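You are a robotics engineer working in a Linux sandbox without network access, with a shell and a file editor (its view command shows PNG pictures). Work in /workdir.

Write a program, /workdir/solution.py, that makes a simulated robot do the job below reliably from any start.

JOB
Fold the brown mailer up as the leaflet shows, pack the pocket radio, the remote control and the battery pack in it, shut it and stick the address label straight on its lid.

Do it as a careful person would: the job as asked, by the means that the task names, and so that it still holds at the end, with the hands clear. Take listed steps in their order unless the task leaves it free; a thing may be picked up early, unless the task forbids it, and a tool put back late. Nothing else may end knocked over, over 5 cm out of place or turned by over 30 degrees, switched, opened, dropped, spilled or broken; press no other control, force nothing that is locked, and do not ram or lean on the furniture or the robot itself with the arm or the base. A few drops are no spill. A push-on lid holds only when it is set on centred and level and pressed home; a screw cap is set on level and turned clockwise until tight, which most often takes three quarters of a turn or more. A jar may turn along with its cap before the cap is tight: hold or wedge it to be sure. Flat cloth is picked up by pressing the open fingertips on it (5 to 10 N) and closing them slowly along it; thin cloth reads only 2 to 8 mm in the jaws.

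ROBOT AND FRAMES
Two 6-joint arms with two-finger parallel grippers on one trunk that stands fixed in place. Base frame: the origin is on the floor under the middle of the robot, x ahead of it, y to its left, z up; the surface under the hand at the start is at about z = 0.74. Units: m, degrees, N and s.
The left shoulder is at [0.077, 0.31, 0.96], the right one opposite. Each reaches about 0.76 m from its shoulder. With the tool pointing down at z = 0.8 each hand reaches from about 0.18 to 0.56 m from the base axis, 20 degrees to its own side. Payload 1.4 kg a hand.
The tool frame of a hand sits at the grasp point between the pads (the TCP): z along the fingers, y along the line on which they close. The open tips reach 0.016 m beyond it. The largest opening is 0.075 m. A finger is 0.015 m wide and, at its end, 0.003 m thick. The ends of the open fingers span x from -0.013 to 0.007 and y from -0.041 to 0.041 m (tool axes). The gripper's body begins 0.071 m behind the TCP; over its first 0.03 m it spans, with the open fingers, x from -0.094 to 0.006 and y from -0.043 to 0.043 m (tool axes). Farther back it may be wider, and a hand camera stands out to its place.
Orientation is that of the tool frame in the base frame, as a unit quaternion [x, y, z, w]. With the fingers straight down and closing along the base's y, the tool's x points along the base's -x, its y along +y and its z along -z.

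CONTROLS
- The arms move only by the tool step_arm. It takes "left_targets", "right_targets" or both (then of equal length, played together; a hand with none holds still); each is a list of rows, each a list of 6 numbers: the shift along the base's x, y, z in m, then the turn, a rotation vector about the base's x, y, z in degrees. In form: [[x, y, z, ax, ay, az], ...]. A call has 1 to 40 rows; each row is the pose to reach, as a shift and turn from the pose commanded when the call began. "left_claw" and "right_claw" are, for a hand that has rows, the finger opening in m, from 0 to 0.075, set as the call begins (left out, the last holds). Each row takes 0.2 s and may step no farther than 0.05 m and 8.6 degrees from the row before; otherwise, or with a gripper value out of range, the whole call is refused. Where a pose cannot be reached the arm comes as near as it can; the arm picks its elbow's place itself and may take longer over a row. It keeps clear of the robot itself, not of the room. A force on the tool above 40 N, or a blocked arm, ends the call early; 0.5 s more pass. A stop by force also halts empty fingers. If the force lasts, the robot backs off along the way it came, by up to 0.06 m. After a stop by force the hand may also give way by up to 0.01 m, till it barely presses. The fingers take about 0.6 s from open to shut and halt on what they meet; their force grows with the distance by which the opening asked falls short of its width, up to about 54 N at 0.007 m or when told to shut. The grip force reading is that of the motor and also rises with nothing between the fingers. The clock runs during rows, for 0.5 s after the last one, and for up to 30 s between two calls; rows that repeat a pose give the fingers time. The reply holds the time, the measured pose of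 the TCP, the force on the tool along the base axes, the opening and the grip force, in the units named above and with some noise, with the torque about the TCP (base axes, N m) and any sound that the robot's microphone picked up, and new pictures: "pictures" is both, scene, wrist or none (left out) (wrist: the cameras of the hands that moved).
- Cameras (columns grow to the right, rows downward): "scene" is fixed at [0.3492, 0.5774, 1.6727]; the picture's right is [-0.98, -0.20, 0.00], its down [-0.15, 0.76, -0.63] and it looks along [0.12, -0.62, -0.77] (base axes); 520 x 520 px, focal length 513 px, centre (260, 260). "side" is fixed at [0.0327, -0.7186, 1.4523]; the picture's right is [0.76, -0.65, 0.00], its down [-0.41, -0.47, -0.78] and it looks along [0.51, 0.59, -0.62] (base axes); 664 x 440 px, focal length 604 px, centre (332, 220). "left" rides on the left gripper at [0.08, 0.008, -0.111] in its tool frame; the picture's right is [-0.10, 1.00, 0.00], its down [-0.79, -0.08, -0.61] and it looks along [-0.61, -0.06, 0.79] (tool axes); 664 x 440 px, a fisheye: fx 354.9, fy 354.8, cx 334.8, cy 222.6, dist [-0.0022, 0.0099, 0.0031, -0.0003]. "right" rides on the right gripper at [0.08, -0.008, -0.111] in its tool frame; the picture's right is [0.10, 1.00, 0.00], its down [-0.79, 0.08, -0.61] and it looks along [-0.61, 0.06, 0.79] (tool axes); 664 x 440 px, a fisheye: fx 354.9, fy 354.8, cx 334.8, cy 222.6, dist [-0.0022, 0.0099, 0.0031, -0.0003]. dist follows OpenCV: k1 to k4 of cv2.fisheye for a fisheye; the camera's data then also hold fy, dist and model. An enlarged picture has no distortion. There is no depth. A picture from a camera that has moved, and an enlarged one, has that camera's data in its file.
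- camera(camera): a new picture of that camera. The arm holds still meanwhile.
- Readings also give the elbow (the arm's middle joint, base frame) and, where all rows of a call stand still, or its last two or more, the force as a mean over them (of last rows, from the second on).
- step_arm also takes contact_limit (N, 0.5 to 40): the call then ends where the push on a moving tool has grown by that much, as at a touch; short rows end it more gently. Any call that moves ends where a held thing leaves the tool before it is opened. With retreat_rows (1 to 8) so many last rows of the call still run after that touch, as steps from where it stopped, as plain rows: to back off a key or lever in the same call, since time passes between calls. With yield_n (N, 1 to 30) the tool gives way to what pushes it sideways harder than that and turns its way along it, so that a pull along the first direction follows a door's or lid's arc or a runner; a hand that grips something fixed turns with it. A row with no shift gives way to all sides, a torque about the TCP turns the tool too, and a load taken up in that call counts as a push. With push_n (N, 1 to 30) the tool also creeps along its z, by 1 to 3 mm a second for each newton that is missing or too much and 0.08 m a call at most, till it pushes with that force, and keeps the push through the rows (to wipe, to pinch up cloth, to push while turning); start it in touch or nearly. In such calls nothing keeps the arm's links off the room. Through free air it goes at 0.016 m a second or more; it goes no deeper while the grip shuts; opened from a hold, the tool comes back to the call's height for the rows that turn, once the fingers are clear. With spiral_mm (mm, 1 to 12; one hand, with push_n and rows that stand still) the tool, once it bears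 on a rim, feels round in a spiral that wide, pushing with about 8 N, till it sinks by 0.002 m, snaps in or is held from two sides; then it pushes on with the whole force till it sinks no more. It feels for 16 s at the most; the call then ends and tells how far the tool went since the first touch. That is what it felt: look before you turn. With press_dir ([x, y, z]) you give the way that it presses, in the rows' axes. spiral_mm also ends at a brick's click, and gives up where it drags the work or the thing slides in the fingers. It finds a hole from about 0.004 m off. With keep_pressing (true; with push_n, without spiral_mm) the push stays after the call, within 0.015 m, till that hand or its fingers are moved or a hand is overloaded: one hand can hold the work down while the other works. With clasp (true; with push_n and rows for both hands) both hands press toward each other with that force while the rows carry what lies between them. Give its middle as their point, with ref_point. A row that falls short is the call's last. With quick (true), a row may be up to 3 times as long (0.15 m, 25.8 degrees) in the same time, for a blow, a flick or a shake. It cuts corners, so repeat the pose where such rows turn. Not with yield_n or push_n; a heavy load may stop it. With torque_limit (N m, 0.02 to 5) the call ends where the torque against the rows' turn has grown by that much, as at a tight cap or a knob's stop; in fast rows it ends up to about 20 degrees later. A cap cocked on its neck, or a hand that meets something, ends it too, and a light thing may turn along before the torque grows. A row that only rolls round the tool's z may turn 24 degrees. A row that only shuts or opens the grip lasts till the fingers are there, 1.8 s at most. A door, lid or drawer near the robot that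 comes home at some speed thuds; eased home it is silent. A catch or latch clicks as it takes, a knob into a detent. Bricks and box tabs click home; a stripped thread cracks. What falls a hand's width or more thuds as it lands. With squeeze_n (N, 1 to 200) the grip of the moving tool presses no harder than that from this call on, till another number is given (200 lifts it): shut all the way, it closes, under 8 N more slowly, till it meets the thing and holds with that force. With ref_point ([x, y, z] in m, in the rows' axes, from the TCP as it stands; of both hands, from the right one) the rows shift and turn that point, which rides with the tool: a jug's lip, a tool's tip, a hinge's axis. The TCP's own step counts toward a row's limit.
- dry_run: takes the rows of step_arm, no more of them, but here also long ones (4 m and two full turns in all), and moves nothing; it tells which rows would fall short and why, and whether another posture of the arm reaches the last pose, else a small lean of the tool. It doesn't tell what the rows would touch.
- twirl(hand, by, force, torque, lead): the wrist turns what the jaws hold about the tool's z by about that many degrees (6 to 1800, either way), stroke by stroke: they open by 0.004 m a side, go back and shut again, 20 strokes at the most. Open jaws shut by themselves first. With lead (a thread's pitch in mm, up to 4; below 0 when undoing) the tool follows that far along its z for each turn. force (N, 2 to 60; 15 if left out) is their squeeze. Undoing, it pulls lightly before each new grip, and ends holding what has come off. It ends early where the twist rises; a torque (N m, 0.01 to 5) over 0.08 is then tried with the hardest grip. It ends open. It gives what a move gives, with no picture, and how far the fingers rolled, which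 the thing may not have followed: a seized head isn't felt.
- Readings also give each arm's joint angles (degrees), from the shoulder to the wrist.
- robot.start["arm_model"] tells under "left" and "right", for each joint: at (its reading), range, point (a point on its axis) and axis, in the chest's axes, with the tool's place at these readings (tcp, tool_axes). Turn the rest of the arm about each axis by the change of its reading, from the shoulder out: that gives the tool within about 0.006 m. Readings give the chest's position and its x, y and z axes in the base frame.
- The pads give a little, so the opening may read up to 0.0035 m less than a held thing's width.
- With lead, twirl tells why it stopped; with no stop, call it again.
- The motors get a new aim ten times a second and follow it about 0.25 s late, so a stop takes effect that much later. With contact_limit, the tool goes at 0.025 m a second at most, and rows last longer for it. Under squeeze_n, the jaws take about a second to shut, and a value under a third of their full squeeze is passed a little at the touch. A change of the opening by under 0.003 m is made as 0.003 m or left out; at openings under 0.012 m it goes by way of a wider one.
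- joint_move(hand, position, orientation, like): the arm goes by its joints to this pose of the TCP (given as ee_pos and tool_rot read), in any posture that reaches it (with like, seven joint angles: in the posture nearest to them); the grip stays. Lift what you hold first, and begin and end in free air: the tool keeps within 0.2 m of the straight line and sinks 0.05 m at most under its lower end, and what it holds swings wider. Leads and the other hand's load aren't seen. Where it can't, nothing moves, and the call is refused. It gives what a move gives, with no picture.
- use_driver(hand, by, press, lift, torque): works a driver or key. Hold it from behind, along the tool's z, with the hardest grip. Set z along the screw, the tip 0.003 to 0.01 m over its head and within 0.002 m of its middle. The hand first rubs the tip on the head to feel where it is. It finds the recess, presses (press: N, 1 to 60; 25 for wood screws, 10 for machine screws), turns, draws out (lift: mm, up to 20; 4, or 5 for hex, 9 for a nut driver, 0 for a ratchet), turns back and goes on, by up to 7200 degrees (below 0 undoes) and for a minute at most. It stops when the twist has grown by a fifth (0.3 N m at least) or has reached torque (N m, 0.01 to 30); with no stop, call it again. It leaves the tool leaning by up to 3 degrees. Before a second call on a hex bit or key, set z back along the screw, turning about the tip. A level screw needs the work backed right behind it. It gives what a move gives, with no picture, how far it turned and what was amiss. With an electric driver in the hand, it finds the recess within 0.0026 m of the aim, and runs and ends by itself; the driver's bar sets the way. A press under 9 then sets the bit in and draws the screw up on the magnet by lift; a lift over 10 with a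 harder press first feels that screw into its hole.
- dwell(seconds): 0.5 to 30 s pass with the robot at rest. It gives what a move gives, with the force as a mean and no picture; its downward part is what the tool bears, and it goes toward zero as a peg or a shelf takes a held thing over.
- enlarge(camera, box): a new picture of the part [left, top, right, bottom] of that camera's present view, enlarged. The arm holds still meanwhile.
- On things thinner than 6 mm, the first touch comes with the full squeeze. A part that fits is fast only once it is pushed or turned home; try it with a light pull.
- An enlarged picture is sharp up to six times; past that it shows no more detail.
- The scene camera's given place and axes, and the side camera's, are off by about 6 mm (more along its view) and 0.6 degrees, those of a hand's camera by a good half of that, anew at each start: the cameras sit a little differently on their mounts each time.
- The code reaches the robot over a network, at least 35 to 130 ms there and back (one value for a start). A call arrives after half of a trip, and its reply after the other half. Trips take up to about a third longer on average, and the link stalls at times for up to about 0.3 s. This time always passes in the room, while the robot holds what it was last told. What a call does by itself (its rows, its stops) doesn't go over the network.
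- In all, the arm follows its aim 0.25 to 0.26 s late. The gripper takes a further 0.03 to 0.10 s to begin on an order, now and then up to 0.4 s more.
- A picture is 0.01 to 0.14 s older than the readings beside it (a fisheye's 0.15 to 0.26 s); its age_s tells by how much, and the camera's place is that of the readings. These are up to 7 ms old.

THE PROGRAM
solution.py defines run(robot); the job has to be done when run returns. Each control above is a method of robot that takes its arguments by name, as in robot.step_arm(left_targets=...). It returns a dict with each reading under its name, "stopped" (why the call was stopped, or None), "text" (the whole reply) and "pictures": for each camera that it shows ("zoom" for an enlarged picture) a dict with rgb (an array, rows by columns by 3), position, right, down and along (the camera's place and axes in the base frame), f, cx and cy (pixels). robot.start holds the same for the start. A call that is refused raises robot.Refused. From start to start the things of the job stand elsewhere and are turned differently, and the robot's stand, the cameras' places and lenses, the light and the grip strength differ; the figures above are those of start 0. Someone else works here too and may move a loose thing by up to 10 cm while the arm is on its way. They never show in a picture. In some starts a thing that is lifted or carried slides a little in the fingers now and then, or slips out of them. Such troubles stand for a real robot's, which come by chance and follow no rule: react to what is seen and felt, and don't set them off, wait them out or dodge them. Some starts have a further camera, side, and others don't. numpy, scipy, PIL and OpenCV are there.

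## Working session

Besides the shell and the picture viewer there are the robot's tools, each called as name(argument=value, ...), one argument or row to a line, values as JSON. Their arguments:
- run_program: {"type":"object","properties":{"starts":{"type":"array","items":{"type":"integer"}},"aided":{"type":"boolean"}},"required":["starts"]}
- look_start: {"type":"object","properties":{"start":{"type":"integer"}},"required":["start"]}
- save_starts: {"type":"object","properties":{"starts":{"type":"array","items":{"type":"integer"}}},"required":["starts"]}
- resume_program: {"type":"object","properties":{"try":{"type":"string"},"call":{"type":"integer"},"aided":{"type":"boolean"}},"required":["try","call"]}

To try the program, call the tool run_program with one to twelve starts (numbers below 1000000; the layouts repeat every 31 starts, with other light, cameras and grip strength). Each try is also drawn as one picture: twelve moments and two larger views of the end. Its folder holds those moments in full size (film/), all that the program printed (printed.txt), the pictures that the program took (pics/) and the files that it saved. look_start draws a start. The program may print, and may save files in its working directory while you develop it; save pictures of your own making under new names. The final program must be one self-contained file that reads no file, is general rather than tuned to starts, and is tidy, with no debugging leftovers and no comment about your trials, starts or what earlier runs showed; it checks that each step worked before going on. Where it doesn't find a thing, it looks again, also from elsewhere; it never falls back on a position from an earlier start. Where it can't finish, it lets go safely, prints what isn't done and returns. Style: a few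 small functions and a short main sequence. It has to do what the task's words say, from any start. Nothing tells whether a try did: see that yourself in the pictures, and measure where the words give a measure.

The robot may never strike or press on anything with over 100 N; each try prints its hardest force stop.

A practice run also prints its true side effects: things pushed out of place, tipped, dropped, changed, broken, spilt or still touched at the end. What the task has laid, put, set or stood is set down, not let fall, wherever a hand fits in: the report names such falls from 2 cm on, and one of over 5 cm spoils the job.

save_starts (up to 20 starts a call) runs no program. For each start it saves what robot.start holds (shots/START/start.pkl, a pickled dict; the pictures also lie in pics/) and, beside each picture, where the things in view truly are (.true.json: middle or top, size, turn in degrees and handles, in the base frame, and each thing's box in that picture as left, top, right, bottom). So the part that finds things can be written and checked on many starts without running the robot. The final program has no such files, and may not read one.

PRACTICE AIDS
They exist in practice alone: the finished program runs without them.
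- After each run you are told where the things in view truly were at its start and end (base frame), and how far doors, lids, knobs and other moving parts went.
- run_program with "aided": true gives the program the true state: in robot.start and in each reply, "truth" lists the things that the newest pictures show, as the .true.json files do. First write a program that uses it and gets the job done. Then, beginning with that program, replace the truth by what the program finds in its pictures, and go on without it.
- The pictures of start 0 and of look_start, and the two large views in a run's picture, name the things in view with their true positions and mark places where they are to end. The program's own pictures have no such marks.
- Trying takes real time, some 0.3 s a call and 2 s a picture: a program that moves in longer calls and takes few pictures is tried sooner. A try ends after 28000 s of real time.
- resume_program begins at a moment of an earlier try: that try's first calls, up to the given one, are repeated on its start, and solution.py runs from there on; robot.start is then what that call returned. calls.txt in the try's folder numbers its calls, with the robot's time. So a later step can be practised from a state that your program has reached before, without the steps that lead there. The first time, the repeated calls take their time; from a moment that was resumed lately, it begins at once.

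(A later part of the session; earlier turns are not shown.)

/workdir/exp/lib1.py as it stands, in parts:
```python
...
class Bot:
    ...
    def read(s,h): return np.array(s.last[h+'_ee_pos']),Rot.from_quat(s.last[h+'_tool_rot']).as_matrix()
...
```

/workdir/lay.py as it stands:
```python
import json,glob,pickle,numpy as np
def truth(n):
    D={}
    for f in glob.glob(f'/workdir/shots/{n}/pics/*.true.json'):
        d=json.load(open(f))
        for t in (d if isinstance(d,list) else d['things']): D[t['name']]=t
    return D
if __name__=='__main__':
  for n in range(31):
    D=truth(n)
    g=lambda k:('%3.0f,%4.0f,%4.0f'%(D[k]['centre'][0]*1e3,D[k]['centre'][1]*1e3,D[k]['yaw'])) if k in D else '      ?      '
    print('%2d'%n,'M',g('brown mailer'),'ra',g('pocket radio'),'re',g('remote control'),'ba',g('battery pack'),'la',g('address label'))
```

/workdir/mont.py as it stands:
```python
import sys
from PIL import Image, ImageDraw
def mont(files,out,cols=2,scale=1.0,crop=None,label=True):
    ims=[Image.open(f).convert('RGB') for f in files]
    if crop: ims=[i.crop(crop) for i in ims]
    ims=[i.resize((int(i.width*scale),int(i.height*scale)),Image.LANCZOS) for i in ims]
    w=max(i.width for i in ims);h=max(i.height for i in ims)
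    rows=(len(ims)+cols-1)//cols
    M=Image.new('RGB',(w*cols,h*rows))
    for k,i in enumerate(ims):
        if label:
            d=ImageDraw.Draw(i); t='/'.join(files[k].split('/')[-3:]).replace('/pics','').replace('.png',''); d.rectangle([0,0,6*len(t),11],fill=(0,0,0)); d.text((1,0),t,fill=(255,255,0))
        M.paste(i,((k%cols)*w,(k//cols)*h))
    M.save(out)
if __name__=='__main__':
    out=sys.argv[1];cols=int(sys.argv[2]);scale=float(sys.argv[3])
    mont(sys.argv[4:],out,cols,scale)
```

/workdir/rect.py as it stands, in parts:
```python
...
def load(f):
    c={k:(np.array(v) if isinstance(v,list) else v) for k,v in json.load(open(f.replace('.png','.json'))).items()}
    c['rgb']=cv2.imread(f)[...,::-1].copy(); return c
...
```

```bash
cd /workdir && cat exp/s4.py && for e in 38 46 48; do echo "#### e$e"; cat exp/e$e.py; done; grep -l "shut(\|fork(" exp/e*.py; cat dry.py mk coll.py
```

```text
def HH(sg,pitch,roll=0): R=rv([roll,0,0])@frame((0,0,-1),(0,-sg,0))@rv([0,pitch,0]); return dict(z=R[:,2],y=R[:,1])
def force(b,h):
    q=ik(h,*b.read(h)); dq=ik(h,*b.cmd[h])-q; J=jac(h,q); Jt=J[:3]+np.cross(J[3:].T,b.read(h)[1]@TIP).T; w=1/(LAG*KP)
    return np.round(b.M.T@np.linalg.lstsq(Jt.T*w[:,None],KP*np.radians(dq-b.lag[h]*.7)*w,rcond=None)[0])
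def few(b,tag,keys=('tuck flap','lid')):
    A={}
    for c in ('side','scene'):
        for t in zoom(b,c,b.P(0,0,60),.2).get('truth',[]):
            if t['name'][13:] in keys: A[t['name'][13:16]]=round(t['now'])
            if t['name']=='brown mailer': A['M']=(*np.round(b.M.T@(t['centre']-b.c)*1e3).astype(int).tolist(),t['yaw'])
    print(tag,'R',np.round(tip(b,'right')),force(b,'right'),'L',np.round(tip(b,'left')),force(b,'left'),A)
def shut(b,X=-4):
    h,o='right','left'; W=b.W; H=lambda pitch,roll=0:HH(1,pitch,roll)
    def P(t,ph,off=0,N=0,d=50,roll=14):
        a=t+ph; u=np.array([0,-sd(a),cd(a)]); n=np.array([0,cd(a),sd(a)])
        return W(lidpt(t,X,105,0)+u*d+n*(3+off),F=-n*N,**H(-25,roll))
    B=lambda z,F=0,Y=57:W((0,Y,z),F=(0,-F,0),**HH(-1,np.interp(z,[30,50],[-48,-38]),np.interp(z,[30,50],[0,-9])))
    def go(way,t,ph,z=50,back=True,**k):
        b.ang=dict(TRAY,lid=t,flap=ph,wingL=88,wingR=88)
        if back: k[o]=[B(z,max(0,way[-1][2][:3]@b.M[:,1]-.7),np.interp(z,[20,35,50],[70,65,57]))]
        b.go(**{h:way},**dict(dict(step=.005,hold=1),**k)); few(b,(t,ph))
    go([P(t,ph,0,N) for t,ph,N in ((57,0,0),(70,2,1),(80,4,2),(88,8,3),(88,20,4),(88,32,5),(87,46,6))],87,46,step=.008,hold=8)
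    go([P(88,22),P(70,22),P(60,20,12),W((X,-125,150),**H(-25,15))],60,24,step=.012)
    E=lambda Y,z,F,roll=20,pitch=-22:W((X,Y,z),F=(0,F,-.1*F),**H(pitch,roll))
    go([E(-125,98,0),E(-108,98,0)],64,24,step=.012)
    go([E(-100,94,5),E(-88,86,6)],62,55); go([E(-72,80,5.5),E(-56,78,5)],50,95); go([E(-42,78,4.5),E(-34,78,4.5)],45,120,hold=8)
    go([E(-50,80,2),E(-75,95,0),E(-105,125,0),E(-80,185,0,10)],40,65,step=.012)
    L=lambda t,off=0,F=0,roll=6,X=X:W(lidpt(t,X,90,-4-off),F=(0,-F*cd(t),-F*sd(t)),**H(-25 if X<20 else -35,roll))
    go([L(30,12,0,16,65),L(32,0,0,16,65),L(50,0,1.5,16,65)],50,65,step=.01)
    G=lambda t,ph,off=0,N=0:P(t,ph,off,N,d=42,roll=26)
    go([L(50,15,0,16,65),G(50,40,12),G(50,65),G(50,85,0,1.5),G(50,100,0,2.5),G(50,116,0,3)],50,116,step=.008)
    go([W((X,-44,86),F=(0,3,-.5),**H(-25,27))],57,114,z=40)
    go([W((X,-44,79),F=(0,3,-.5),**H(-25,28))],64,110,z=30)
    go([W((X,-46,77),F=(0,3,-.5),**H(-25,28))],70,105,z=22)
    go([W((X,-70,85),**H(-25,26)),W((X,-80,140),**H(-25,15))],70,100,z=22,step=.012)
    b.go(left=[B(24,0,85),W((-50,85,100),**HH(-1,-38,-9)),W((-200,60,140),**HH(-1,-38,-9))],step=.02); few(b,'free')
    go([L(66,15),L(70,0,1),L(80,0,2),L(90,0,3)],90,90,back=False,step=.008); go([L(90,0,10)],90,90,back=False,hold=10)
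    go([L(90),L(90,50)],90,90,back=False,step=.01,hold=10)
def fork(b,t=41,X=12,XL=0,d=34,w=40,roll=28,pitch=-35):
    h,o='right','left'; W=b.W; H=lambda pitch,roll=0:HH(1,pitch,roll)
    def P(t,ph,off=0,N=0,T=0):
        a=t+ph; u=np.array([0,-sd(a),cd(a)]); n=np.array([0,cd(a),sd(a)]); R=frame(**H(pitch,roll))
        return W(lidpt(t,X,105,0)+u*d+n*(1.4+off),F=-n*N+u*T,f=np.array([5,w/2,0]),**H(pitch,roll))
    B=lambda F=0,Y=58:W((XL,Y,50),F=(0,-F,0),**HH(-1,-42,-14))
    def go(way,t,ph,back=True,**k):
        b.ang=dict(TRAY,lid=t,flap=ph,wingL=88,wingR=88)
        if back: k[o]=[B(max(0,way[-1][2][:3]@b.M[:,1]-.7))]
        b.go(**{h:way},**dict(dict(step=.005,hold=1),**k)); few(b,(t,ph))
    go([P(t,50,25),P(t,58,6)],t,63,step=.012,right_claw=w/1e3)
    go([P(t,63),P(t,75,0,2),P(t,90,0,3.5,-1)],t,90); go([P(t+2,105,0,4.5),P(t+4,120,0,5)],t+4,120)
    go([P(55,120,0,5,1.5)],55,120); go([P(66,114,0,4.5,2)],66,114)
    go([P(66,114,14),P(50,90,30)],66,100,step=.012)
    b.go(left=[B(0,75),W((-50,85,100),**HH(-1,-38,-9)),W((-200,60,140),**HH(-1,-38,-9))],step=.02,right=[b.aim[h]],right_claw=0); few(b,'free')
    L=lambda t,off=0,F=0:W(lidpt(t,0,90,-4-off),F=(0,-F*cd(t),-F*sd(t)),**H(-25,6))
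    go([L(62,20),L(70,0,1),L(80,0,2),L(90,0,3)],90,90,back=False,step=.008); go([L(90,0,10)],90,90,back=False,hold=10)
    go([L(90),L(90,50)],90,90,back=False,step=.01,hold=10)
def lab(b,tag,P):
    o=''
    for c in ('scene','side'):
        for t in zoom(b,c,P,.11).get('truth',[]):
            if 'label' in t['name']: o=o+' %s %s %s yaw %s tilt %s %s'%(t['name'][:5],np.round(b.M.T@(t['centre']-b.c)*1e3),t['size'],t['yaw'],t['tilt'],t.get('foot_top_z'))
    print(tag,np.round(tip(b,'right')),force(b,'right'),b.last['right_opening'],o)
def HL(roll,pitch): R=rv([roll,0,0])@frame((0,0,-1),(0,1,0))@rv([0,pitch,0]); return dict(z=R[:,2],y=R[:,1])
def pick_label(b,roll=68,pitch=20):
    b.c=np.array([.449,-.428,.815]); b.M=rv([0,0,-71]); W=b.W; H=HL(roll,pitch)
    b.go(right=[W((-40,-60,110),**HL(40,20)),W((0,-62,40),**H),W((0,-60,-2),**H)],right_claw=.026)
    b.go(right=[W((0,-32,-2),**H)],step=.008); lab(b,'in',b.c); b.r.camera(camera='right')
    b.go(right=[W((0,-32,-2),**H)],right_claw=0,squeeze_n=200,hold=4); lab(b,'shut',b.c)
    b.go(right=[W((0,-32,20),**H)],step=.005); lab(b,'20',b.c)
    b.go(right=[W((0,-28,50),**H)],step=.005); lab(b,'50',b.c)
    b.go(right=[W((0,-20,100),**H)],step=.008,hold=5); lab(b,'100',b.c+[0,0,.05]); b.r.camera(camera='right')
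def pick_label(b,roll=68,pitch=20):
    b.c=np.array([.449,-.428,.815]); b.M=rv([0,0,-71]); W=b.W; H=HL(roll,pitch)
    P=lambda r,s=0,a=None,d=13:W((0,-22+s-d*sd(r)-s*sd(r if a is None else a),d*cd(r)+s*cd(r if a is None else a)),**HL(r,pitch))
    b.go(right=[W((-40,-60,110),**HL(40,20)),W((0,-62,40),**H),W((0,-60,8),**H)],right_claw=.026)
    b.go(right=[P(roll)],step=.008)
    b.go(right=[P(roll)],right_claw=0,squeeze_n=200,hold=4); lab(b,'shut',b.c)
    for r,s,a in ((40,0,40),(12,2,10),(10,12,0),(15,25,0),(20,45,10),(25,70,20),(30,95,30)):
        b.go(right=[P(r,s,a)],step=.005,turn=4,hold=2); lab(b,(r,s),b.c+[0,0,.03])
    b.r.camera(camera='right')
def lab(b,tag,P):
    o={}
    for c in ('side',):
        for t in zoom(b,c,P,.11).get('truth',[]):
            if 'label' in t['name']: o[t['name'][:5]]='%s y%s t%s %s'%(np.round(b.M.T@(t['centre']-b.c)*1e3),t['yaw'],t['tilt'],t.get('foot_top_z'))
    print(tag,np.round(tip(b,'right')),force(b,'right'),b.last['right_opening'],b.last.get('heard'),o)
def pick_label(b,roll=75,pitch=20):
    b.c=np.array([.449,-.428,.815]); b.M=rv([0,0,-71]); W=b.W; H=HL(roll,pitch)
    P=lambda s=0,z=0,r=roll,d=13:W((0,-22-s-d*sd(r),d*cd(r)+z),**HL(r,pitch))
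    b.go(right=[W((-40,-60,110),**HL(40,20)),W((0,-55,40),**H),W((0,-55,8),**H)],right_claw=.026)
    b.go(right=[P()],step=.008)
    b.go(right=[P()],right_claw=0,squeeze_n=200,hold=4); lab(b,'shut',b.c)
    for s,z in ((8,0),(16,0),(25,3),(35,10),(40,40),(30,80)):
        b.go(right=[P(s,z)],step=.004,turn=4,hold=2); lab(b,(s,z),b.c+[0,0,.02])
    b.r.camera(camera='right')
def pick_label(b,roll=82,pitch=10):
    b.c=np.array([.449,-.428,.815]); b.M=rv([0,0,-71]); W=b.W; H=HL(roll,pitch)
    P=lambda s=0,z=0,r=roll,d=13:W((0,-15-s-d*sd(r),d*cd(r)+z),**HL(r,pitch))
    b.go(right=[W((-40,-60,110),**HL(40,20)),W((0,-55,40),**H),W((0,-55,4),**H)],right_claw=.026)
    b.go(right=[P()],step=.008)
    b.go(right=[P()],right_claw=0,squeeze_n=200,hold=4); lab(b,'shut',b.c)
    for s,z in ((3,6),(6,14),(9,24),(14,40),(20,60)):
        b.go(right=[P(s,z)],step=.003,turn=4,hold=2); lab(b,(s,z),b.c+[0,0,.02])
    b.r.camera(camera='right')
def pick_label(b,roll=75,pitch=0,X=-42):
    b.c=np.array([.449,-.428,.815]); b.M=rv([0,0,-71]); W=b.W; H=HL(roll,pitch)
    P=lambda r=roll,F=(0,0,0),d=21:W((X,-13-d*sd(r),d*cd(r)),F=F,**HL(r,pitch if r>50 else 15))
    b.go(right=[W((-60,-60,110),**HL(40,20)),W((X,-55,40),**H),W((X,-55,6),**H)],right_claw=.026)
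    b.go(right=[P()],step=.008)
    b.go(right=[P()],right_claw=0,squeeze_n=200,hold=4); lab(b,'shut',b.c)
    for r,F in ((40,(0,0,0)),(12,(0,0,4)),(12,(0,0,10)),(12,(6,0,7)),(12,(0,6,7))):
        b.go(right=[P(r,F)],step=.003,turn=4,hold=6); lab(b,(r,F),b.c+[0,0,.02])
    b.go(right=[P(12)],hold=3); b.go(right=[P(12)],hold=3,right_claw=.02); lab(b,'open',b.c+[0,0,.02])
    b.go(right=[P(12,d=60)],step=.004,hold=3); lab(b,'away',b.c+[0,0,.02])
def pick_label(b,roll=72,pitch=20,X=-42):
    b.c=np.array([.449,-.428,.815]); b.M=rv([0,0,-71]); W=b.W; H=HL(roll,pitch)
    P=lambda r=roll,z=0,d=21:W((X,-13-d*sd(r),d*cd(r)+z),**HL(r,pitch))
    b.go(right=[W((-60,-60,110),**HL(40,20)),W((X,-55,40),**H),W((X,-55,6),**H)],right_claw=.026)
    b.go(right=[P()],step=.008)
    b.go(right=[P()],right_claw=0,squeeze_n=200,hold=4); lab(b,'shut',b.c)
    for r,z in ((60,3),(50,6),(50,20),(60,70)):
        b.go(right=[P(r,z)],step=.004,turn=4,hold=2); lab(b,(r,z),b.c+[0,0,.02])
    b.r.camera(camera='right')
def put_label(b,roll=60,pitch=20,X=-22):
    W=b.W; P=lambda z,r=roll,Y=-32:W((X,Y,70+z),**HL(r,pitch))
    b.ang=dict(TRAY,lid=90,flap=88,wingL=88,wingR=88)
    b.go(right=[P(90)],step=.02,hold=4); lab(b,'over',b.P(0,0,110)); b.r.camera(camera='right')
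    for z in (60,45,30,18,8,4):
        b.go(right=[P(z)],step=.004,hold=2); lab(b,z,b.P(0,0,80))
    b.r.camera(camera='right')
def pick_label(b,roll=72,pitch=20,X=-42):
    b.c=np.array([.449,-.428,.815]); b.M=rv([0,0,-71]); W=b.W; H=HL(roll,pitch)
    P=lambda r=roll,z=0,d=21:W((X,-13-d*sd(r),d*cd(r)+z),**HL(r,pitch))
    b.go(right=[W((-60,-60,110),**HL(40,20)),W((X,-55,40),**H),W((X,-55,6),**H)],right_claw=.026)
    b.go(right=[P()],step=.008)
    b.go(right=[P()],right_claw=0,squeeze_n=200,hold=4); lab(b,'shut',b.c)
    for r,z in ((50,0),(40,0),(30,0),(20,0),(10,3),(10,12),(10,22),(30,30),(45,45),(60,70)):
        b.go(right=[P(r,z)],step=.004,turn=4,hold=2); lab(b,(r,z),b.c+[0,0,.02])
        if np.linalg.norm(force(b,'right'))>7: return False
    b.r.camera(camera='right'); return True
def pick_label(b,roll=72,pitch=20,X=42):
    b.c=np.array([.449,-.428,.815]); b.M=rv([0,0,-71]); W=b.W; H=HL(roll,pitch)
    def P(a=0,z=0,r=roll,d=21,x0=20):
        T=rv([0,-a,0]); R=T@frame(**HL(r,pitch)); return W(T@[X-x0,-13-d*sd(r),d*cd(r)]+[x0,0,z],z=R[:,2],y=R[:,1])
    b.go(right=[W((-20,-60,110),**HL(40,20)),W((X,-55,40),**H),W((X,-55,6),**H)],right_claw=.026)
    b.go(right=[P()],step=.008)
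    b.go(right=[P()],right_claw=0,squeeze_n=200,hold=4); lab(b,'shut',b.c)
    for a,z in ((10,0),(20,2),(25,10),(25,20),(25,35),(15,55),(0,80)):
        b.go(right=[P(a,z)],step=.004,turn=4,hold=2); lab(b,(a,z),b.c+[0,0,.02])
        if np.linalg.norm(force(b,'right'))>8: return False
    b.r.camera(camera='right'); return True
def put_label(b,roll=60,pitch=20,X=62):
    W=b.W; P=lambda z,r=roll,Y=-32:W((X,Y,70+z),**HL(r,pitch))
    b.ang=dict(TRAY,lid=90,flap=88,wingL=88,wingR=88)
    b.go(right=[P(90)],step=.02,hold=4); lab(b,'over',b.P(20,0,130)); b.r.camera(camera='right')
    for z in (60,45,30,18,8,4):
        b.go(right=[P(z)],step=.004,hold=2); lab(b,z,b.P(20,0,80))
    b.r.camera(camera='right')
#### e38
FROM='074'
def run(robot):
    b=start14(robot); W=b.W; P,show=SP(b,'right'); b.ang=dict(TRAY)
    b.go(right=[W((250,-30,200),z=tilt(20,170),y=(-1,0,0)),P(95,120,0),P(95,34,0)],right_claw=.035); b.go(right=[P(95,34,0),P(95,34,0,F=(0,-8))],right_claw=0,squeeze_n=200,hold=3); del b.ang
    lid_back(b,'left',to=-30); b.ang=dict(TRAY,lid=-11); b.go(left=[W((-200,-30,200),z=tilt(20,10),y=(-1,0,0))])
    b.c=np.array([.395,-.01,.74]); b.M=rv([0,0,-83]); b.go(right=[P(95,34,0)],step=.015)
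    letgo(b,'right',.09); b.go(right=[W((270,-30,200),z=tilt(20,170),y=(-1,0,0))]); b.locate()
    pack(b,(.462,.275),-116+90,38,(-10,0),-15)
    pack(b,(.336,.222),-84+90,54,(-10,2),-15,16)
    pack(b,(.545,.192),-96+90,30,(-10,2),-15,32,roll=15)
    b.go(left=[W((-220,-10,200),z=tilt(25,10),y=(0,1,0))],right=[W((220,-10,200),z=tilt(25,170),y=(0,-1,0))]); b.locate()
    b.M=b.M@rv([0,0,-3]); wings(b,-11)
#### e46
FROM='094'
def run(robot):
    b=start14(robot); c,M=np.array([.400,-.009,.74]),rv([0,0,-87]); b.c,b.M=c,M
    b.go(right=[b.W((150,-40,150),z=(0,.2,-1),y=(-1,0,0)),b.W((300,-20,170),**HL(25,20))],right_claw=.026)
    if pick_label(b): b.c,b.M=c,M; put_label(b)
#### e48
FROM='104'
def full(b):
    for c in ('scene','side'):
        for t in zoom(b,c,b.P(20,0,70),.09).get('truth',[]):
            if 'address' in t['name']: print({k:v for k,v in t.items() if k!='box'})
def run(robot):
    b=start14(robot); b.c=np.array([.402,-.008,.74]); W=b.W; H=HL(60,20)
    b.ang=dict(TRAY,lid=90,flap=88,wingL=88,wingR=88)
    L=lambda X,Y,z,F=0:W((X,Y,z),F=(0,0,-F),z=(.55,.0,-1),y=(0,-1,0) if 0 else (-1,0,0))
    L=lambda X,Y,z,F=0:W((X,Y,z),F=(0,0,-F),**HH(-1,-35,-5))
    b.go(left=[L(-100,20,130),L(30,15,100),L(30,15,78)],left_claw=0); b.go(left=[L(30,15,69),L(30,15,69,10)],step=.004,hold=3); lab(b,'press',b.P(20,0,70))
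    b.go(right=[W((62,-32,79),**H)],right_claw=.008,hold=5); lab(b,'open',b.P(20,0,70))
    for y in (-40,-48,-56,-64):
        b.go(right=[W((62,y,79),**H)],step=.004,hold=2); lab(b,y,b.P(20,0,70))
    b.go(right=[W((75,-65,110),**HL(45,20)),W((150,-40,150),**HL(25,20))],hold=2); full(b)
    b.go(left=[L(30,15,69),L(30,15,100),L(-100,20,130)],step=.01); full(b)
exp/e42.py
exp/e43.py
"""offline dry run of solution.py with an ideal arm (reach / row-size check)"""
import sys,pickle,runpy,io,contextlib,numpy as np,os
from scipy.spatial.transform import Rotation as Rot
class R:
    Refused=RuntimeError
    def __init__(s,n):
        s.start=pickle.load(open(f'/workdir/shots/{n}/start.pkl','rb')); s.st={k:v for k,v in s.start.items() if k!='pictures'}; s.n=0
    def step_arm(s,**k):
        s.n+=1
        for h in('left','right'):
            if h+'_targets' in k:
                T=np.array([[0]*6]+k[h+'_targets']); d=np.linalg.norm(np.diff(T[:,:3],axis=0),axis=1).max()
                r=Rot.from_rotvec(T[:,3:],degrees=True); a=np.degrees((r[1:]*r[:-1].inv()).magnitude()).max()
                assert d<=.05 and a<=8.6,(d,a)
                s.st[h+'_ee_pos']=np.array(s.st[h+'_ee_pos'])+T[-1,:3]; s.st[h+'_tool_rot']=(r[-1]*Rot.from_quat(s.st[h+'_tool_rot'])).as_quat()
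        return dict(s.st,pictures=s.start['pictures'])
    def check(s,b,P,kw):
        import coll,inspect
        from scipy.spatial import cKDTree
        s.w=getattr(s,'w',None) or {h:s.st[h+'_opening']*1e3 for h in('left','right')}
        for h in s.w: s.w[h]=kw.get(h+'_claw',s.w[h]/1e3)*1e3
        if not hasattr(b,'ang'): return
        best={}; n=len(next(iter(P.values())))
        for i in range(n):
            A=b.ang(i/max(1,n-1)) if callable(b.ang) else b.ang
            if i==0 or callable(b.ang): T=coll.trees(A)
            G={h:coll.armpts(h,*(P[h][i] if h in P else b.aim[h])[:2],max(s.w[h],3)) for h in s.w}
            for h in P:
                for nm,g,lim in zip(('fing','hand','arm'),G[h],(2,12,15)):
                    g=(g-b.c*1e3)@b.M; d=coll.clear(T,g); d['table']=round(g[:,2].min())
                    for k,v in d.items():
                        if v<=lim: best[h[0]+nm+':'+k]=min(best.get(h[0]+nm+':'+k,(99,)),(v,i))
            v=round(cKDTree(np.vstack(G['left'])).query(np.vstack(G['right']),distance_upper_bound=40)[0].min(),0)
            if v<35: best['LR']=min(best.get('LR',(99,)),(v,i))
        f=[x for x in inspect.stack() if x.function not in('check','go','<lambda>')][0]
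        if best: print(f.function,f.lineno,'n=%d'%n,' '.join('%s=%d@%d'%(k,*v) for k,v in best.items()),file=sys.stderr)
    def __getattr__(s,n):
        if n=='w': raise AttributeError
        return s.ga(n)
    def ga(s,n):
        def f(**k): s.n+=1; return dict(s.st,pictures=dict(s.start['pictures'],zoom=s.start['pictures']['side']))
        return f
sys.path.insert(0,'/workdir'); os.makedirs('/tmp/dry',exist_ok=True); os.chdir('/tmp/dry')
r=R(14)
if len(sys.argv)>1:
    import re
    F=re.findall(r"FROM='(\d+)'",open('/workdir/solution.py').read())[-1]
    t=[float(l.split()[1]) for l in open(f'/workdir/runs/{F}_start14/calls.txt') if l.split()[0]==sys.argv[1]][0]+.06
    S=[x for x in pickle.load(open(f'/workdir/runs/{F}_start14/state.pkl','rb')) if x[0]<=t]
    r.st.update(pickle.loads(S[-1][1])[5]); r.st.pop('truth',0); r.start.update(r.st); r.start['time_s']=t
with contextlib.redirect_stdout(io.StringIO()): runpy.run_path('/workdir/solution.py')['run'](r)
print('dry ok',r.n,'calls')
#!/bin/bash
cd /workdir; cat exp/lib1.py exp/s1.py exp/s2.py exp/s3.py exp/s4.py exp/$1.py > solution.py; python3 dry.py $2 2>&1 | grep -v "^ \|Warning" | tail -30 | cut -c1-250
"""design aid: clearance between gripper and card, in the box frame (mm)"""
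import numpy as np, cv2
from scipy.spatial import cKDTree
exec(open('/workdir/exp/lib1.py').read()); exec(open('/workdir/exp/model.py').read())
def boxpts(lo,hi,d=5):
    g=[np.linspace(a,b,max(2,int((b-a)/d)+1)) for a,b in zip(lo,hi)]; P=np.stack(np.meshgrid(*g),-1).reshape(-1,3)
    return P[((P<=np.array(lo)+1e-6)|(P>=np.array(hi)-1e-6)).any(1)]
def grip(w,h='right'):
    F=[]
    for s in (-1,1):
        P=[]
        for z in np.arange(16,-58,-3.):
            x0=np.interp(-z,[-16,0,20,35,45,50,60],[-6,-24,-43,-58,-75,-93,-93]); t=np.interp(-z,[-16,10,55],[2.5,5,22])
            P+=[(x,s*(w/2+y),z-16) for x in np.linspace(x0,5.5,max(2,int((5.5-x0)/4))) for y in (0,t)]
        F.append(np.array(P))
    B=boxpts((-97,-48,-101),(6,48,-76)); a=np.radians(np.arange(0,360,15))
    C=np.array([(-44.4+30*np.cos(t),30*np.sin(t),z) for t in a for z in np.arange(-215,-100,8)])
    cy=-8 if h=='right' else 8; K=boxpts((66,cy-13,-150),(94,cy+13,-122)); R=np.array([(x,cy,-136) for x in range(-18,70,5)])
    return F[0],F[1],np.r_[B,C,K,R]
_PP={}
for n,(_,_,_,P) in PANELS.items():
    P=np.array(P,np.float32); lo,hi=P.min(0),P.max(0); G=np.stack(np.meshgrid(np.arange(lo[0],hi[0],3),np.arange(lo[1],hi[1],3)),-1).reshape(-1,2)
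    G=G[[cv2.pointPolygonTest(P,(float(x),float(y)),False)>=0 for x,y in G]]
    E=np.concatenate([np.linspace(a,b,int(np.linalg.norm(b-a)/2)+2) for a,b in zip(P,np.roll(P,-1,0))]); G=np.r_[G,E]; _PP[n]=np.c_[G,np.zeros(len(G))]
def card(ang):
    F=panel_frames(ang); return {n:_PP[n]@R.T+t*1e3+[0,0,1.3] for n,(R,t) in F.items()}
def place(G,tip,R): return G@R.T+tip
def clear(T,G):
    """T: dict of trees; G points -> {panel: distance}"""
    return {n:round(float(t.query(G,distance_upper_bound=60)[0].min()),0) for n,t in T.items()}
def trees(ang,skip=()): return {n:cKDTree(p) for n,p in card(ang).items() if n not in skip}
def near(T,G,k=3):
    d=clear(T,G); d['table']=round(float(G[:,2].min()),0); return ' '.join('%s:%.0f'%(n,v) for n,v in sorted(d.items(),key=lambda x:x[1])[:k])
def draw(ang,Gs,fn='v/a.png',views=((0,0),(90,0),(0,90),(35,25))):
    C=card(ang); out=[]
    for az,el in views:
        R=rv([el-90,0,0])@rv([0,0,-az]); im=np.full((420,520,3),255,np.uint8)
        for P,col in [(p,(60+hash(n)%90,120+hash(n)%60,190)) for n,p in C.items()]+[(g,((40,40,40),(200,60,60),(60,160,60))[i%3]) for i,g in enumerate(Gs)]:
            u=(P-[0,30,90])@R.T*.8; u=np.c_[260+u[:,0],210-u[:,1]].astype(int); ok=(u>=0).all(1)&(u[:,0]<520)&(u[:,1]<420); im[u[ok,1],u[ok,0]]=col
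        out.append(im)
    cv2.imwrite(fn,np.vstack([np.hstack(out[:2]),np.hstack(out[2:])]))
def reach(h,tip,R,c,yaw):
    M=rv([0,0,yaw]); Q=M@R; return margin(h,np.array([*c,.74])+M@tip/1e3-Q@TIP,Q)
def chain(h,q):
    sg=1 if h=='right' else -1
    R=rv([0,0,sg*q[0]]); p=np.array([.06,-sg*.3,.96])+R@[.02,0,0]; out=[(p,R)]
    for a,L in ((q[1],.264),(q[2]-13.76,.2522),(q[3]+13.76,.0739)):
        R=R@rv([0,a,0]); p=p+R[:,2]*L; out.append((p,R))
    return out
_A=np.radians(np.arange(0,360,20))
_MOT=np.array([(x,r*np.cos(t),r*np.sin(t)) for t in _A for x in np.arange(-92,31,8) for r in ((30,15) if x==-92 else (30,))])
_J4=np.array([(32*np.cos(t),y,32*np.sin(t)) for t in _A for y in np.arange(-36,37,9)]+[(25*np.cos(t),25*np.sin(t),z) for t in _A for z in range(0,70,10)])
_FA=np.array([(30*np.cos(t),30*np.sin(t),z) for t in _A for z in range(20,250,12)])
def armpts(h,p,R,w):
    """base-frame point sets in mm: fingers, hand, wrist+forearm"""
    f0,f1,B=grip(w,h); q=ik(h,p-R@TIP,R); C=chain(h,q)
    return np.r_[f0,f1]@R.T+p*1e3,B@R.T+p*1e3,np.r_[_MOT@C[3][1].T+C[3][0]*1e3,_J4@C[2][1].T+C[2][0]*1e3,_FA@C[1][1].T+C[1][0]*1e3]
```

```bash
cd /workdir && cat exp/e42.py exp/e43.py exp/e37.py 2>/dev/null | head -40; python3 mont.py v/a.png 3 0.6 shots/{0,3,7}/pics/000_left.png shots/{0,3,7}/pics/000_right.png; python3 - <<'E'
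import pickle
for n in (0,3,7):
    s=pickle.load(open(f'shots/{n}/start.pkl','rb'))
    for c in ('left','right'): print(n,c,{k:v for k,v in s['pictures'][c].items() if k not in('rgb','position','right','down','along')})
print(s.keys())
E
```

```text
FROM='086'
def run(robot):
    b=start14(robot); b.locate(); shut(b)
FROM='093'
def run(robot):
    b=start14(robot); b.locate(); fork(b)
FROM='082'
def run(robot):
    b=start14(robot); p,Q,F=b.aim['left']
    def m(tag):
        for t in zoom(b,'side',b.P(0,0,40),.1).get('truth',[]):
            if t['name'] in('brown mailer','pocket radio'): tag+=' %s/%.0f/%.0f'%(np.round(b.M.T@(t['centre']-b.c)*1e3).astype(int),t['yaw'],t['tilt'])
        print(tag,np.round(tip(b,'left')))
    m('start')
    for d in ((0,0,20),(0,0,45),(0,0,75),(0,0,107),(-30,-10,107),(-80,-25,107)):
        b.go(left=[(p+b.M@d/1e3,Q,F)],step=.02); m(str(d))
0 left {'f': 354.9, 'cx': 334.8, 'cy': 222.6, 'fy': 354.8, 'dist': array([-0.0022,  0.0099,  0.0031, -0.0003]), 'model': 'fisheye', 'age_s': 0.208}
0 right {'f': 354.9, 'cx': 334.8, 'cy': 222.6, 'fy': 354.8, 'dist': array([-0.0022,  0.0099,  0.0031, -0.0003]), 'model': 'fisheye', 'age_s': 0.17}
3 left {'f': 354.9, 'cx': 334.8, 'cy': 222.6, 'fy': 354.8, 'dist': array([-0.0022,  0.0099,  0.0031, -0.0003]), 'model': 'fisheye', 'age_s': 0.173}
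3 right {'f': 354.9, 'cx': 334.8, 'cy': 222.6, 'fy': 354.8, 'dist': array([-0.0022,  0.0099,  0.0031, -0.0003]), 'model': 'fisheye', 'age_s': 0.162}
7 left {'f': 354.9, 'cx': 334.8, 'cy': 222.6, 'fy': 354.8, 'dist': array([-0.0022,  0.0099,  0.0031, -0.0003]), 'model': 'fisheye', 'age_s': 0.18}
7 right {'f': 354.9, 'cx': 334.8, 'cy': 222.6, 'fy': 354.8, 'dist': array([-0.0022,  0.0099,  0.0031, -0.0003]), 'model': 'fisheye', 'age_s': 0.209}
dict_keys(['stopped', 'text', 'time_s', 'left_ee_pos', 'left_tool_rot', 'left_ft_force', 'left_wrist_torque', 'left_opening', 'left_gripper_force', 'left_joint angles', 'left_elbow', 'right_ee_pos', 'right_tool_rot', 'right_ft_force', 'right_wrist_torque', 'right_opening', 'right_gripper_force', 'right_joint angles', 'right_elbow', 'chest position', 'chest axes', 'pictures', 'arm_model'])
```

View /workdir/v/a.png

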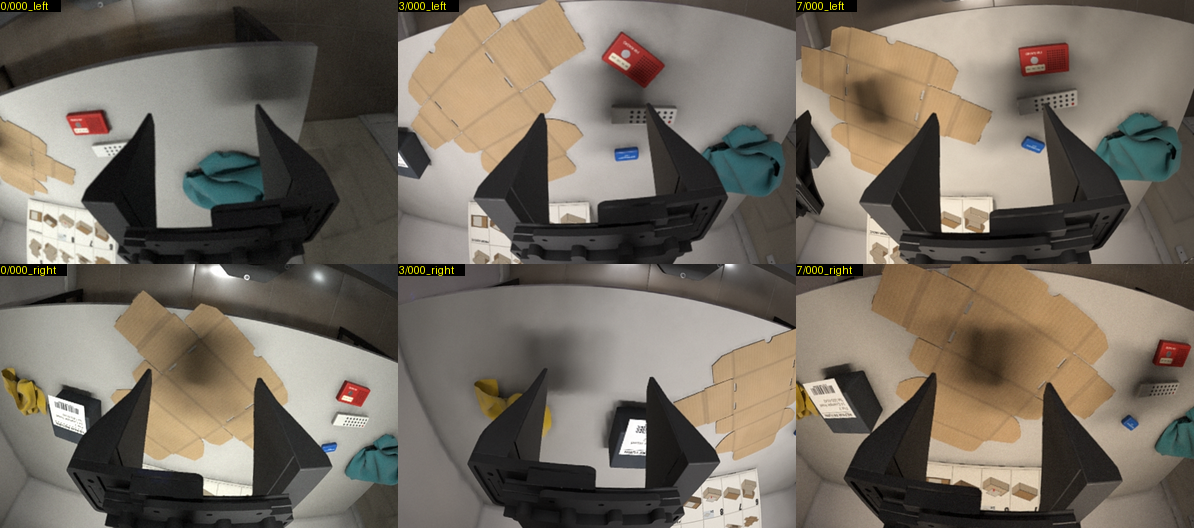

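```bash
cd /workdir && python3 - <<'E'
import pickle,numpy as np,cv2,json
exec(open('exp/lib1.py').read())
from lay import truth
rows=[]
for n in list(range(0,31,2))+[62,100,1000]:
    s=pickle.load(open(f'shots/{n}/start.pkl','rb'))
    for c in('left','right'):
        im=cv2.GaussianBlur(s['pictures'][c]['rgb'].astype(np.float32),(0,0),1)+8
        a=np.log(im[...,0]/im[...,1]); b=np.log(im[...,1]/im[...,2]); v=im.mean(-1)
        g=(abs(a)<.12)&(abs(b)<.15)&(v>90); w=np.median(a[g]),np.median(b[g])
        k=(a-w[0]>.1)&(a-w[0]<.35)&(b-w[1]>.18)&(b-w[1]<.6)&(v>70)
        if k.sum()>3000: print(n,c,np.round(w,2),np.round(np.percentile(a[k]-w[0],[5,50,95]),2),np.round(np.percentile(b[k]-w[1],[5,50,95]),2),np.round(np.percentile(v[k],[5,50,95])),np.round(np.median(v[g])))
E
```

```text
0 left [0.   0.04] [0.13 0.14 0.16] [0.19 0.21 0.24] [127. 172. 188.] 168.0
0 right [0.01 0.05] [0.13 0.15 0.16] [0.2  0.23 0.24] [ 83. 134. 182.] 170.0
2 left [0.03 0.1 ] [0.13 0.14 0.17] [0.2  0.23 0.25] [ 89. 146. 165.] 155.0
2 right [0.08 0.11] [0.13 0.14 0.17] [0.21 0.24 0.25] [ 81. 119. 139.] 142.0
4 left [0.04 0.08] [0.13 0.15 0.16] [0.2  0.23 0.25] [ 84. 117. 137.] 138.0
4 right [0.05 0.07] [0.13 0.15 0.17] [0.2  0.23 0.25] [ 86. 121. 149.] 153.0
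6 left [-0.03  0.02] [0.13 0.14 0.16] [0.19 0.21 0.24] [114. 173. 186.] 172.0
6 right [0.05 0.09] [0.13 0.14 0.16] [0.21 0.23 0.25] [ 90. 151. 171.] 165.0
8 left [-0.02  0.05] [0.13 0.14 0.16] [0.2  0.22 0.24] [ 83. 126. 142.] 126.0
8 right [-0.02  0.03] [0.13 0.14 0.16] [0.2  0.22 0.24] [ 79. 121. 143.] 130.0
10 left [0.05 0.1 ] [0.12 0.13 0.14] [0.2  0.22 0.24] [140. 152. 162.] 139.0
10 right [0.02 0.08] [0.12 0.13 0.13] [0.2  0.22 0.23] [166. 186. 202.] 144.0
12 left [0.05 0.08] [0.13 0.14 0.17] [0.2  0.23 0.24] [ 97. 132. 144.] 142.0
12 right [0.04 0.06] [0.14 0.15 0.16] [0.2  0.23 0.24] [ 86. 124. 143.] 147.0
14 left [0.03 0.06] [0.13 0.14 0.17] [0.2  0.23 0.25] [ 95. 132. 147.] 143.0
14 right [0.07 0.08] [0.14 0.15 0.16] [0.21 0.23 0.24] [ 81. 108. 128.] 126.0
16 left [0.03 0.04] [0.13 0.15 0.16] [0.2  0.23 0.24] [ 83. 127. 140.] 127.0
16 right [0.04 0.04] [0.13 0.15 0.17] [0.2  0.23 0.25] [ 78. 128. 142.] 138.0
18 left [0.11 0.13] [0.13 0.14 0.17] [0.2  0.23 0.25] [ 93. 143. 154.] 160.0
18 right [0.09 0.12] [0.13 0.15 0.17] [0.21 0.24 0.26] [ 86. 118. 135.] 145.0
20 left [-0.02  0.04] [0.13 0.14 0.16] [0.2  0.22 0.23] [ 94. 153. 170.] 148.0
20 right [-0.03  0.02] [0.12 0.14 0.16] [0.2  0.22 0.24] [ 86. 152. 171.] 148.0
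22 left [-0.02  0.01] [0.14 0.15 0.16] [0.2  0.22 0.24] [ 88. 118. 132.] 119.0
22 right [0.01 0.03] [0.14 0.15 0.16] [0.2  0.22 0.24] [ 84. 117. 135.] 127.0
24 left [0.05 0.06] [0.13 0.15 0.16] [0.2  0.23 0.24] [ 81. 112. 128.] 120.0
24 right [0.05 0.07] [0.13 0.15 0.16] [0.2  0.23 0.24] [ 85. 127. 148.] 140.0
26 left [0.04 0.14] [0.12 0.14 0.15] [0.22 0.26 0.27] [111. 129. 137.] 107.0
26 right [0.07 0.13] [0.13 0.14 0.15] [0.21 0.23 0.25] [124. 163. 173.] 134.0
28 left [0.01 0.04] [0.14 0.15 0.16] [0.2  0.22 0.24] [ 92. 131. 146.] 140.0
28 right [-0.03  0.  ] [0.14 0.15 0.16] [0.2  0.22 0.24] [ 87. 122. 147.] 151.0
30 left [0.   0.05] [0.13 0.14 0.16] [0.2  0.23 0.25] [ 80. 108. 114.] 114.0
30 right [0.01 0.04] [0.13 0.15 0.17] [0.2  0.23 0.25] [ 82. 117. 133.] 141.0
62 left [0.07 0.09] [0.12 0.14 0.17] [0.2  0.23 0.24] [105. 150. 159.] 153.0
62 right [0.06 0.08] [0.14 0.15 0.17] [0.2  0.23 0.25] [ 86. 121. 143.] 145.0
100 left [0.05 0.08] [0.13 0.14 0.16] [0.2  0.23 0.24] [ 91. 137. 157.] 140.0
100 right [0.01 0.07] [0.13 0.14 0.16] [0.21 0.23 0.24] [ 88. 125. 154.] 146.0
1000 left [0.03 0.06] [0.13 0.14 0.16] [0.2  0.23 0.24] [ 85. 132. 144.] 135.0
1000 right [0.04 0.07] [0.13 0.14 0.16] [0.21 0.23 0.24] [ 85. 149. 169.] 153.0
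```

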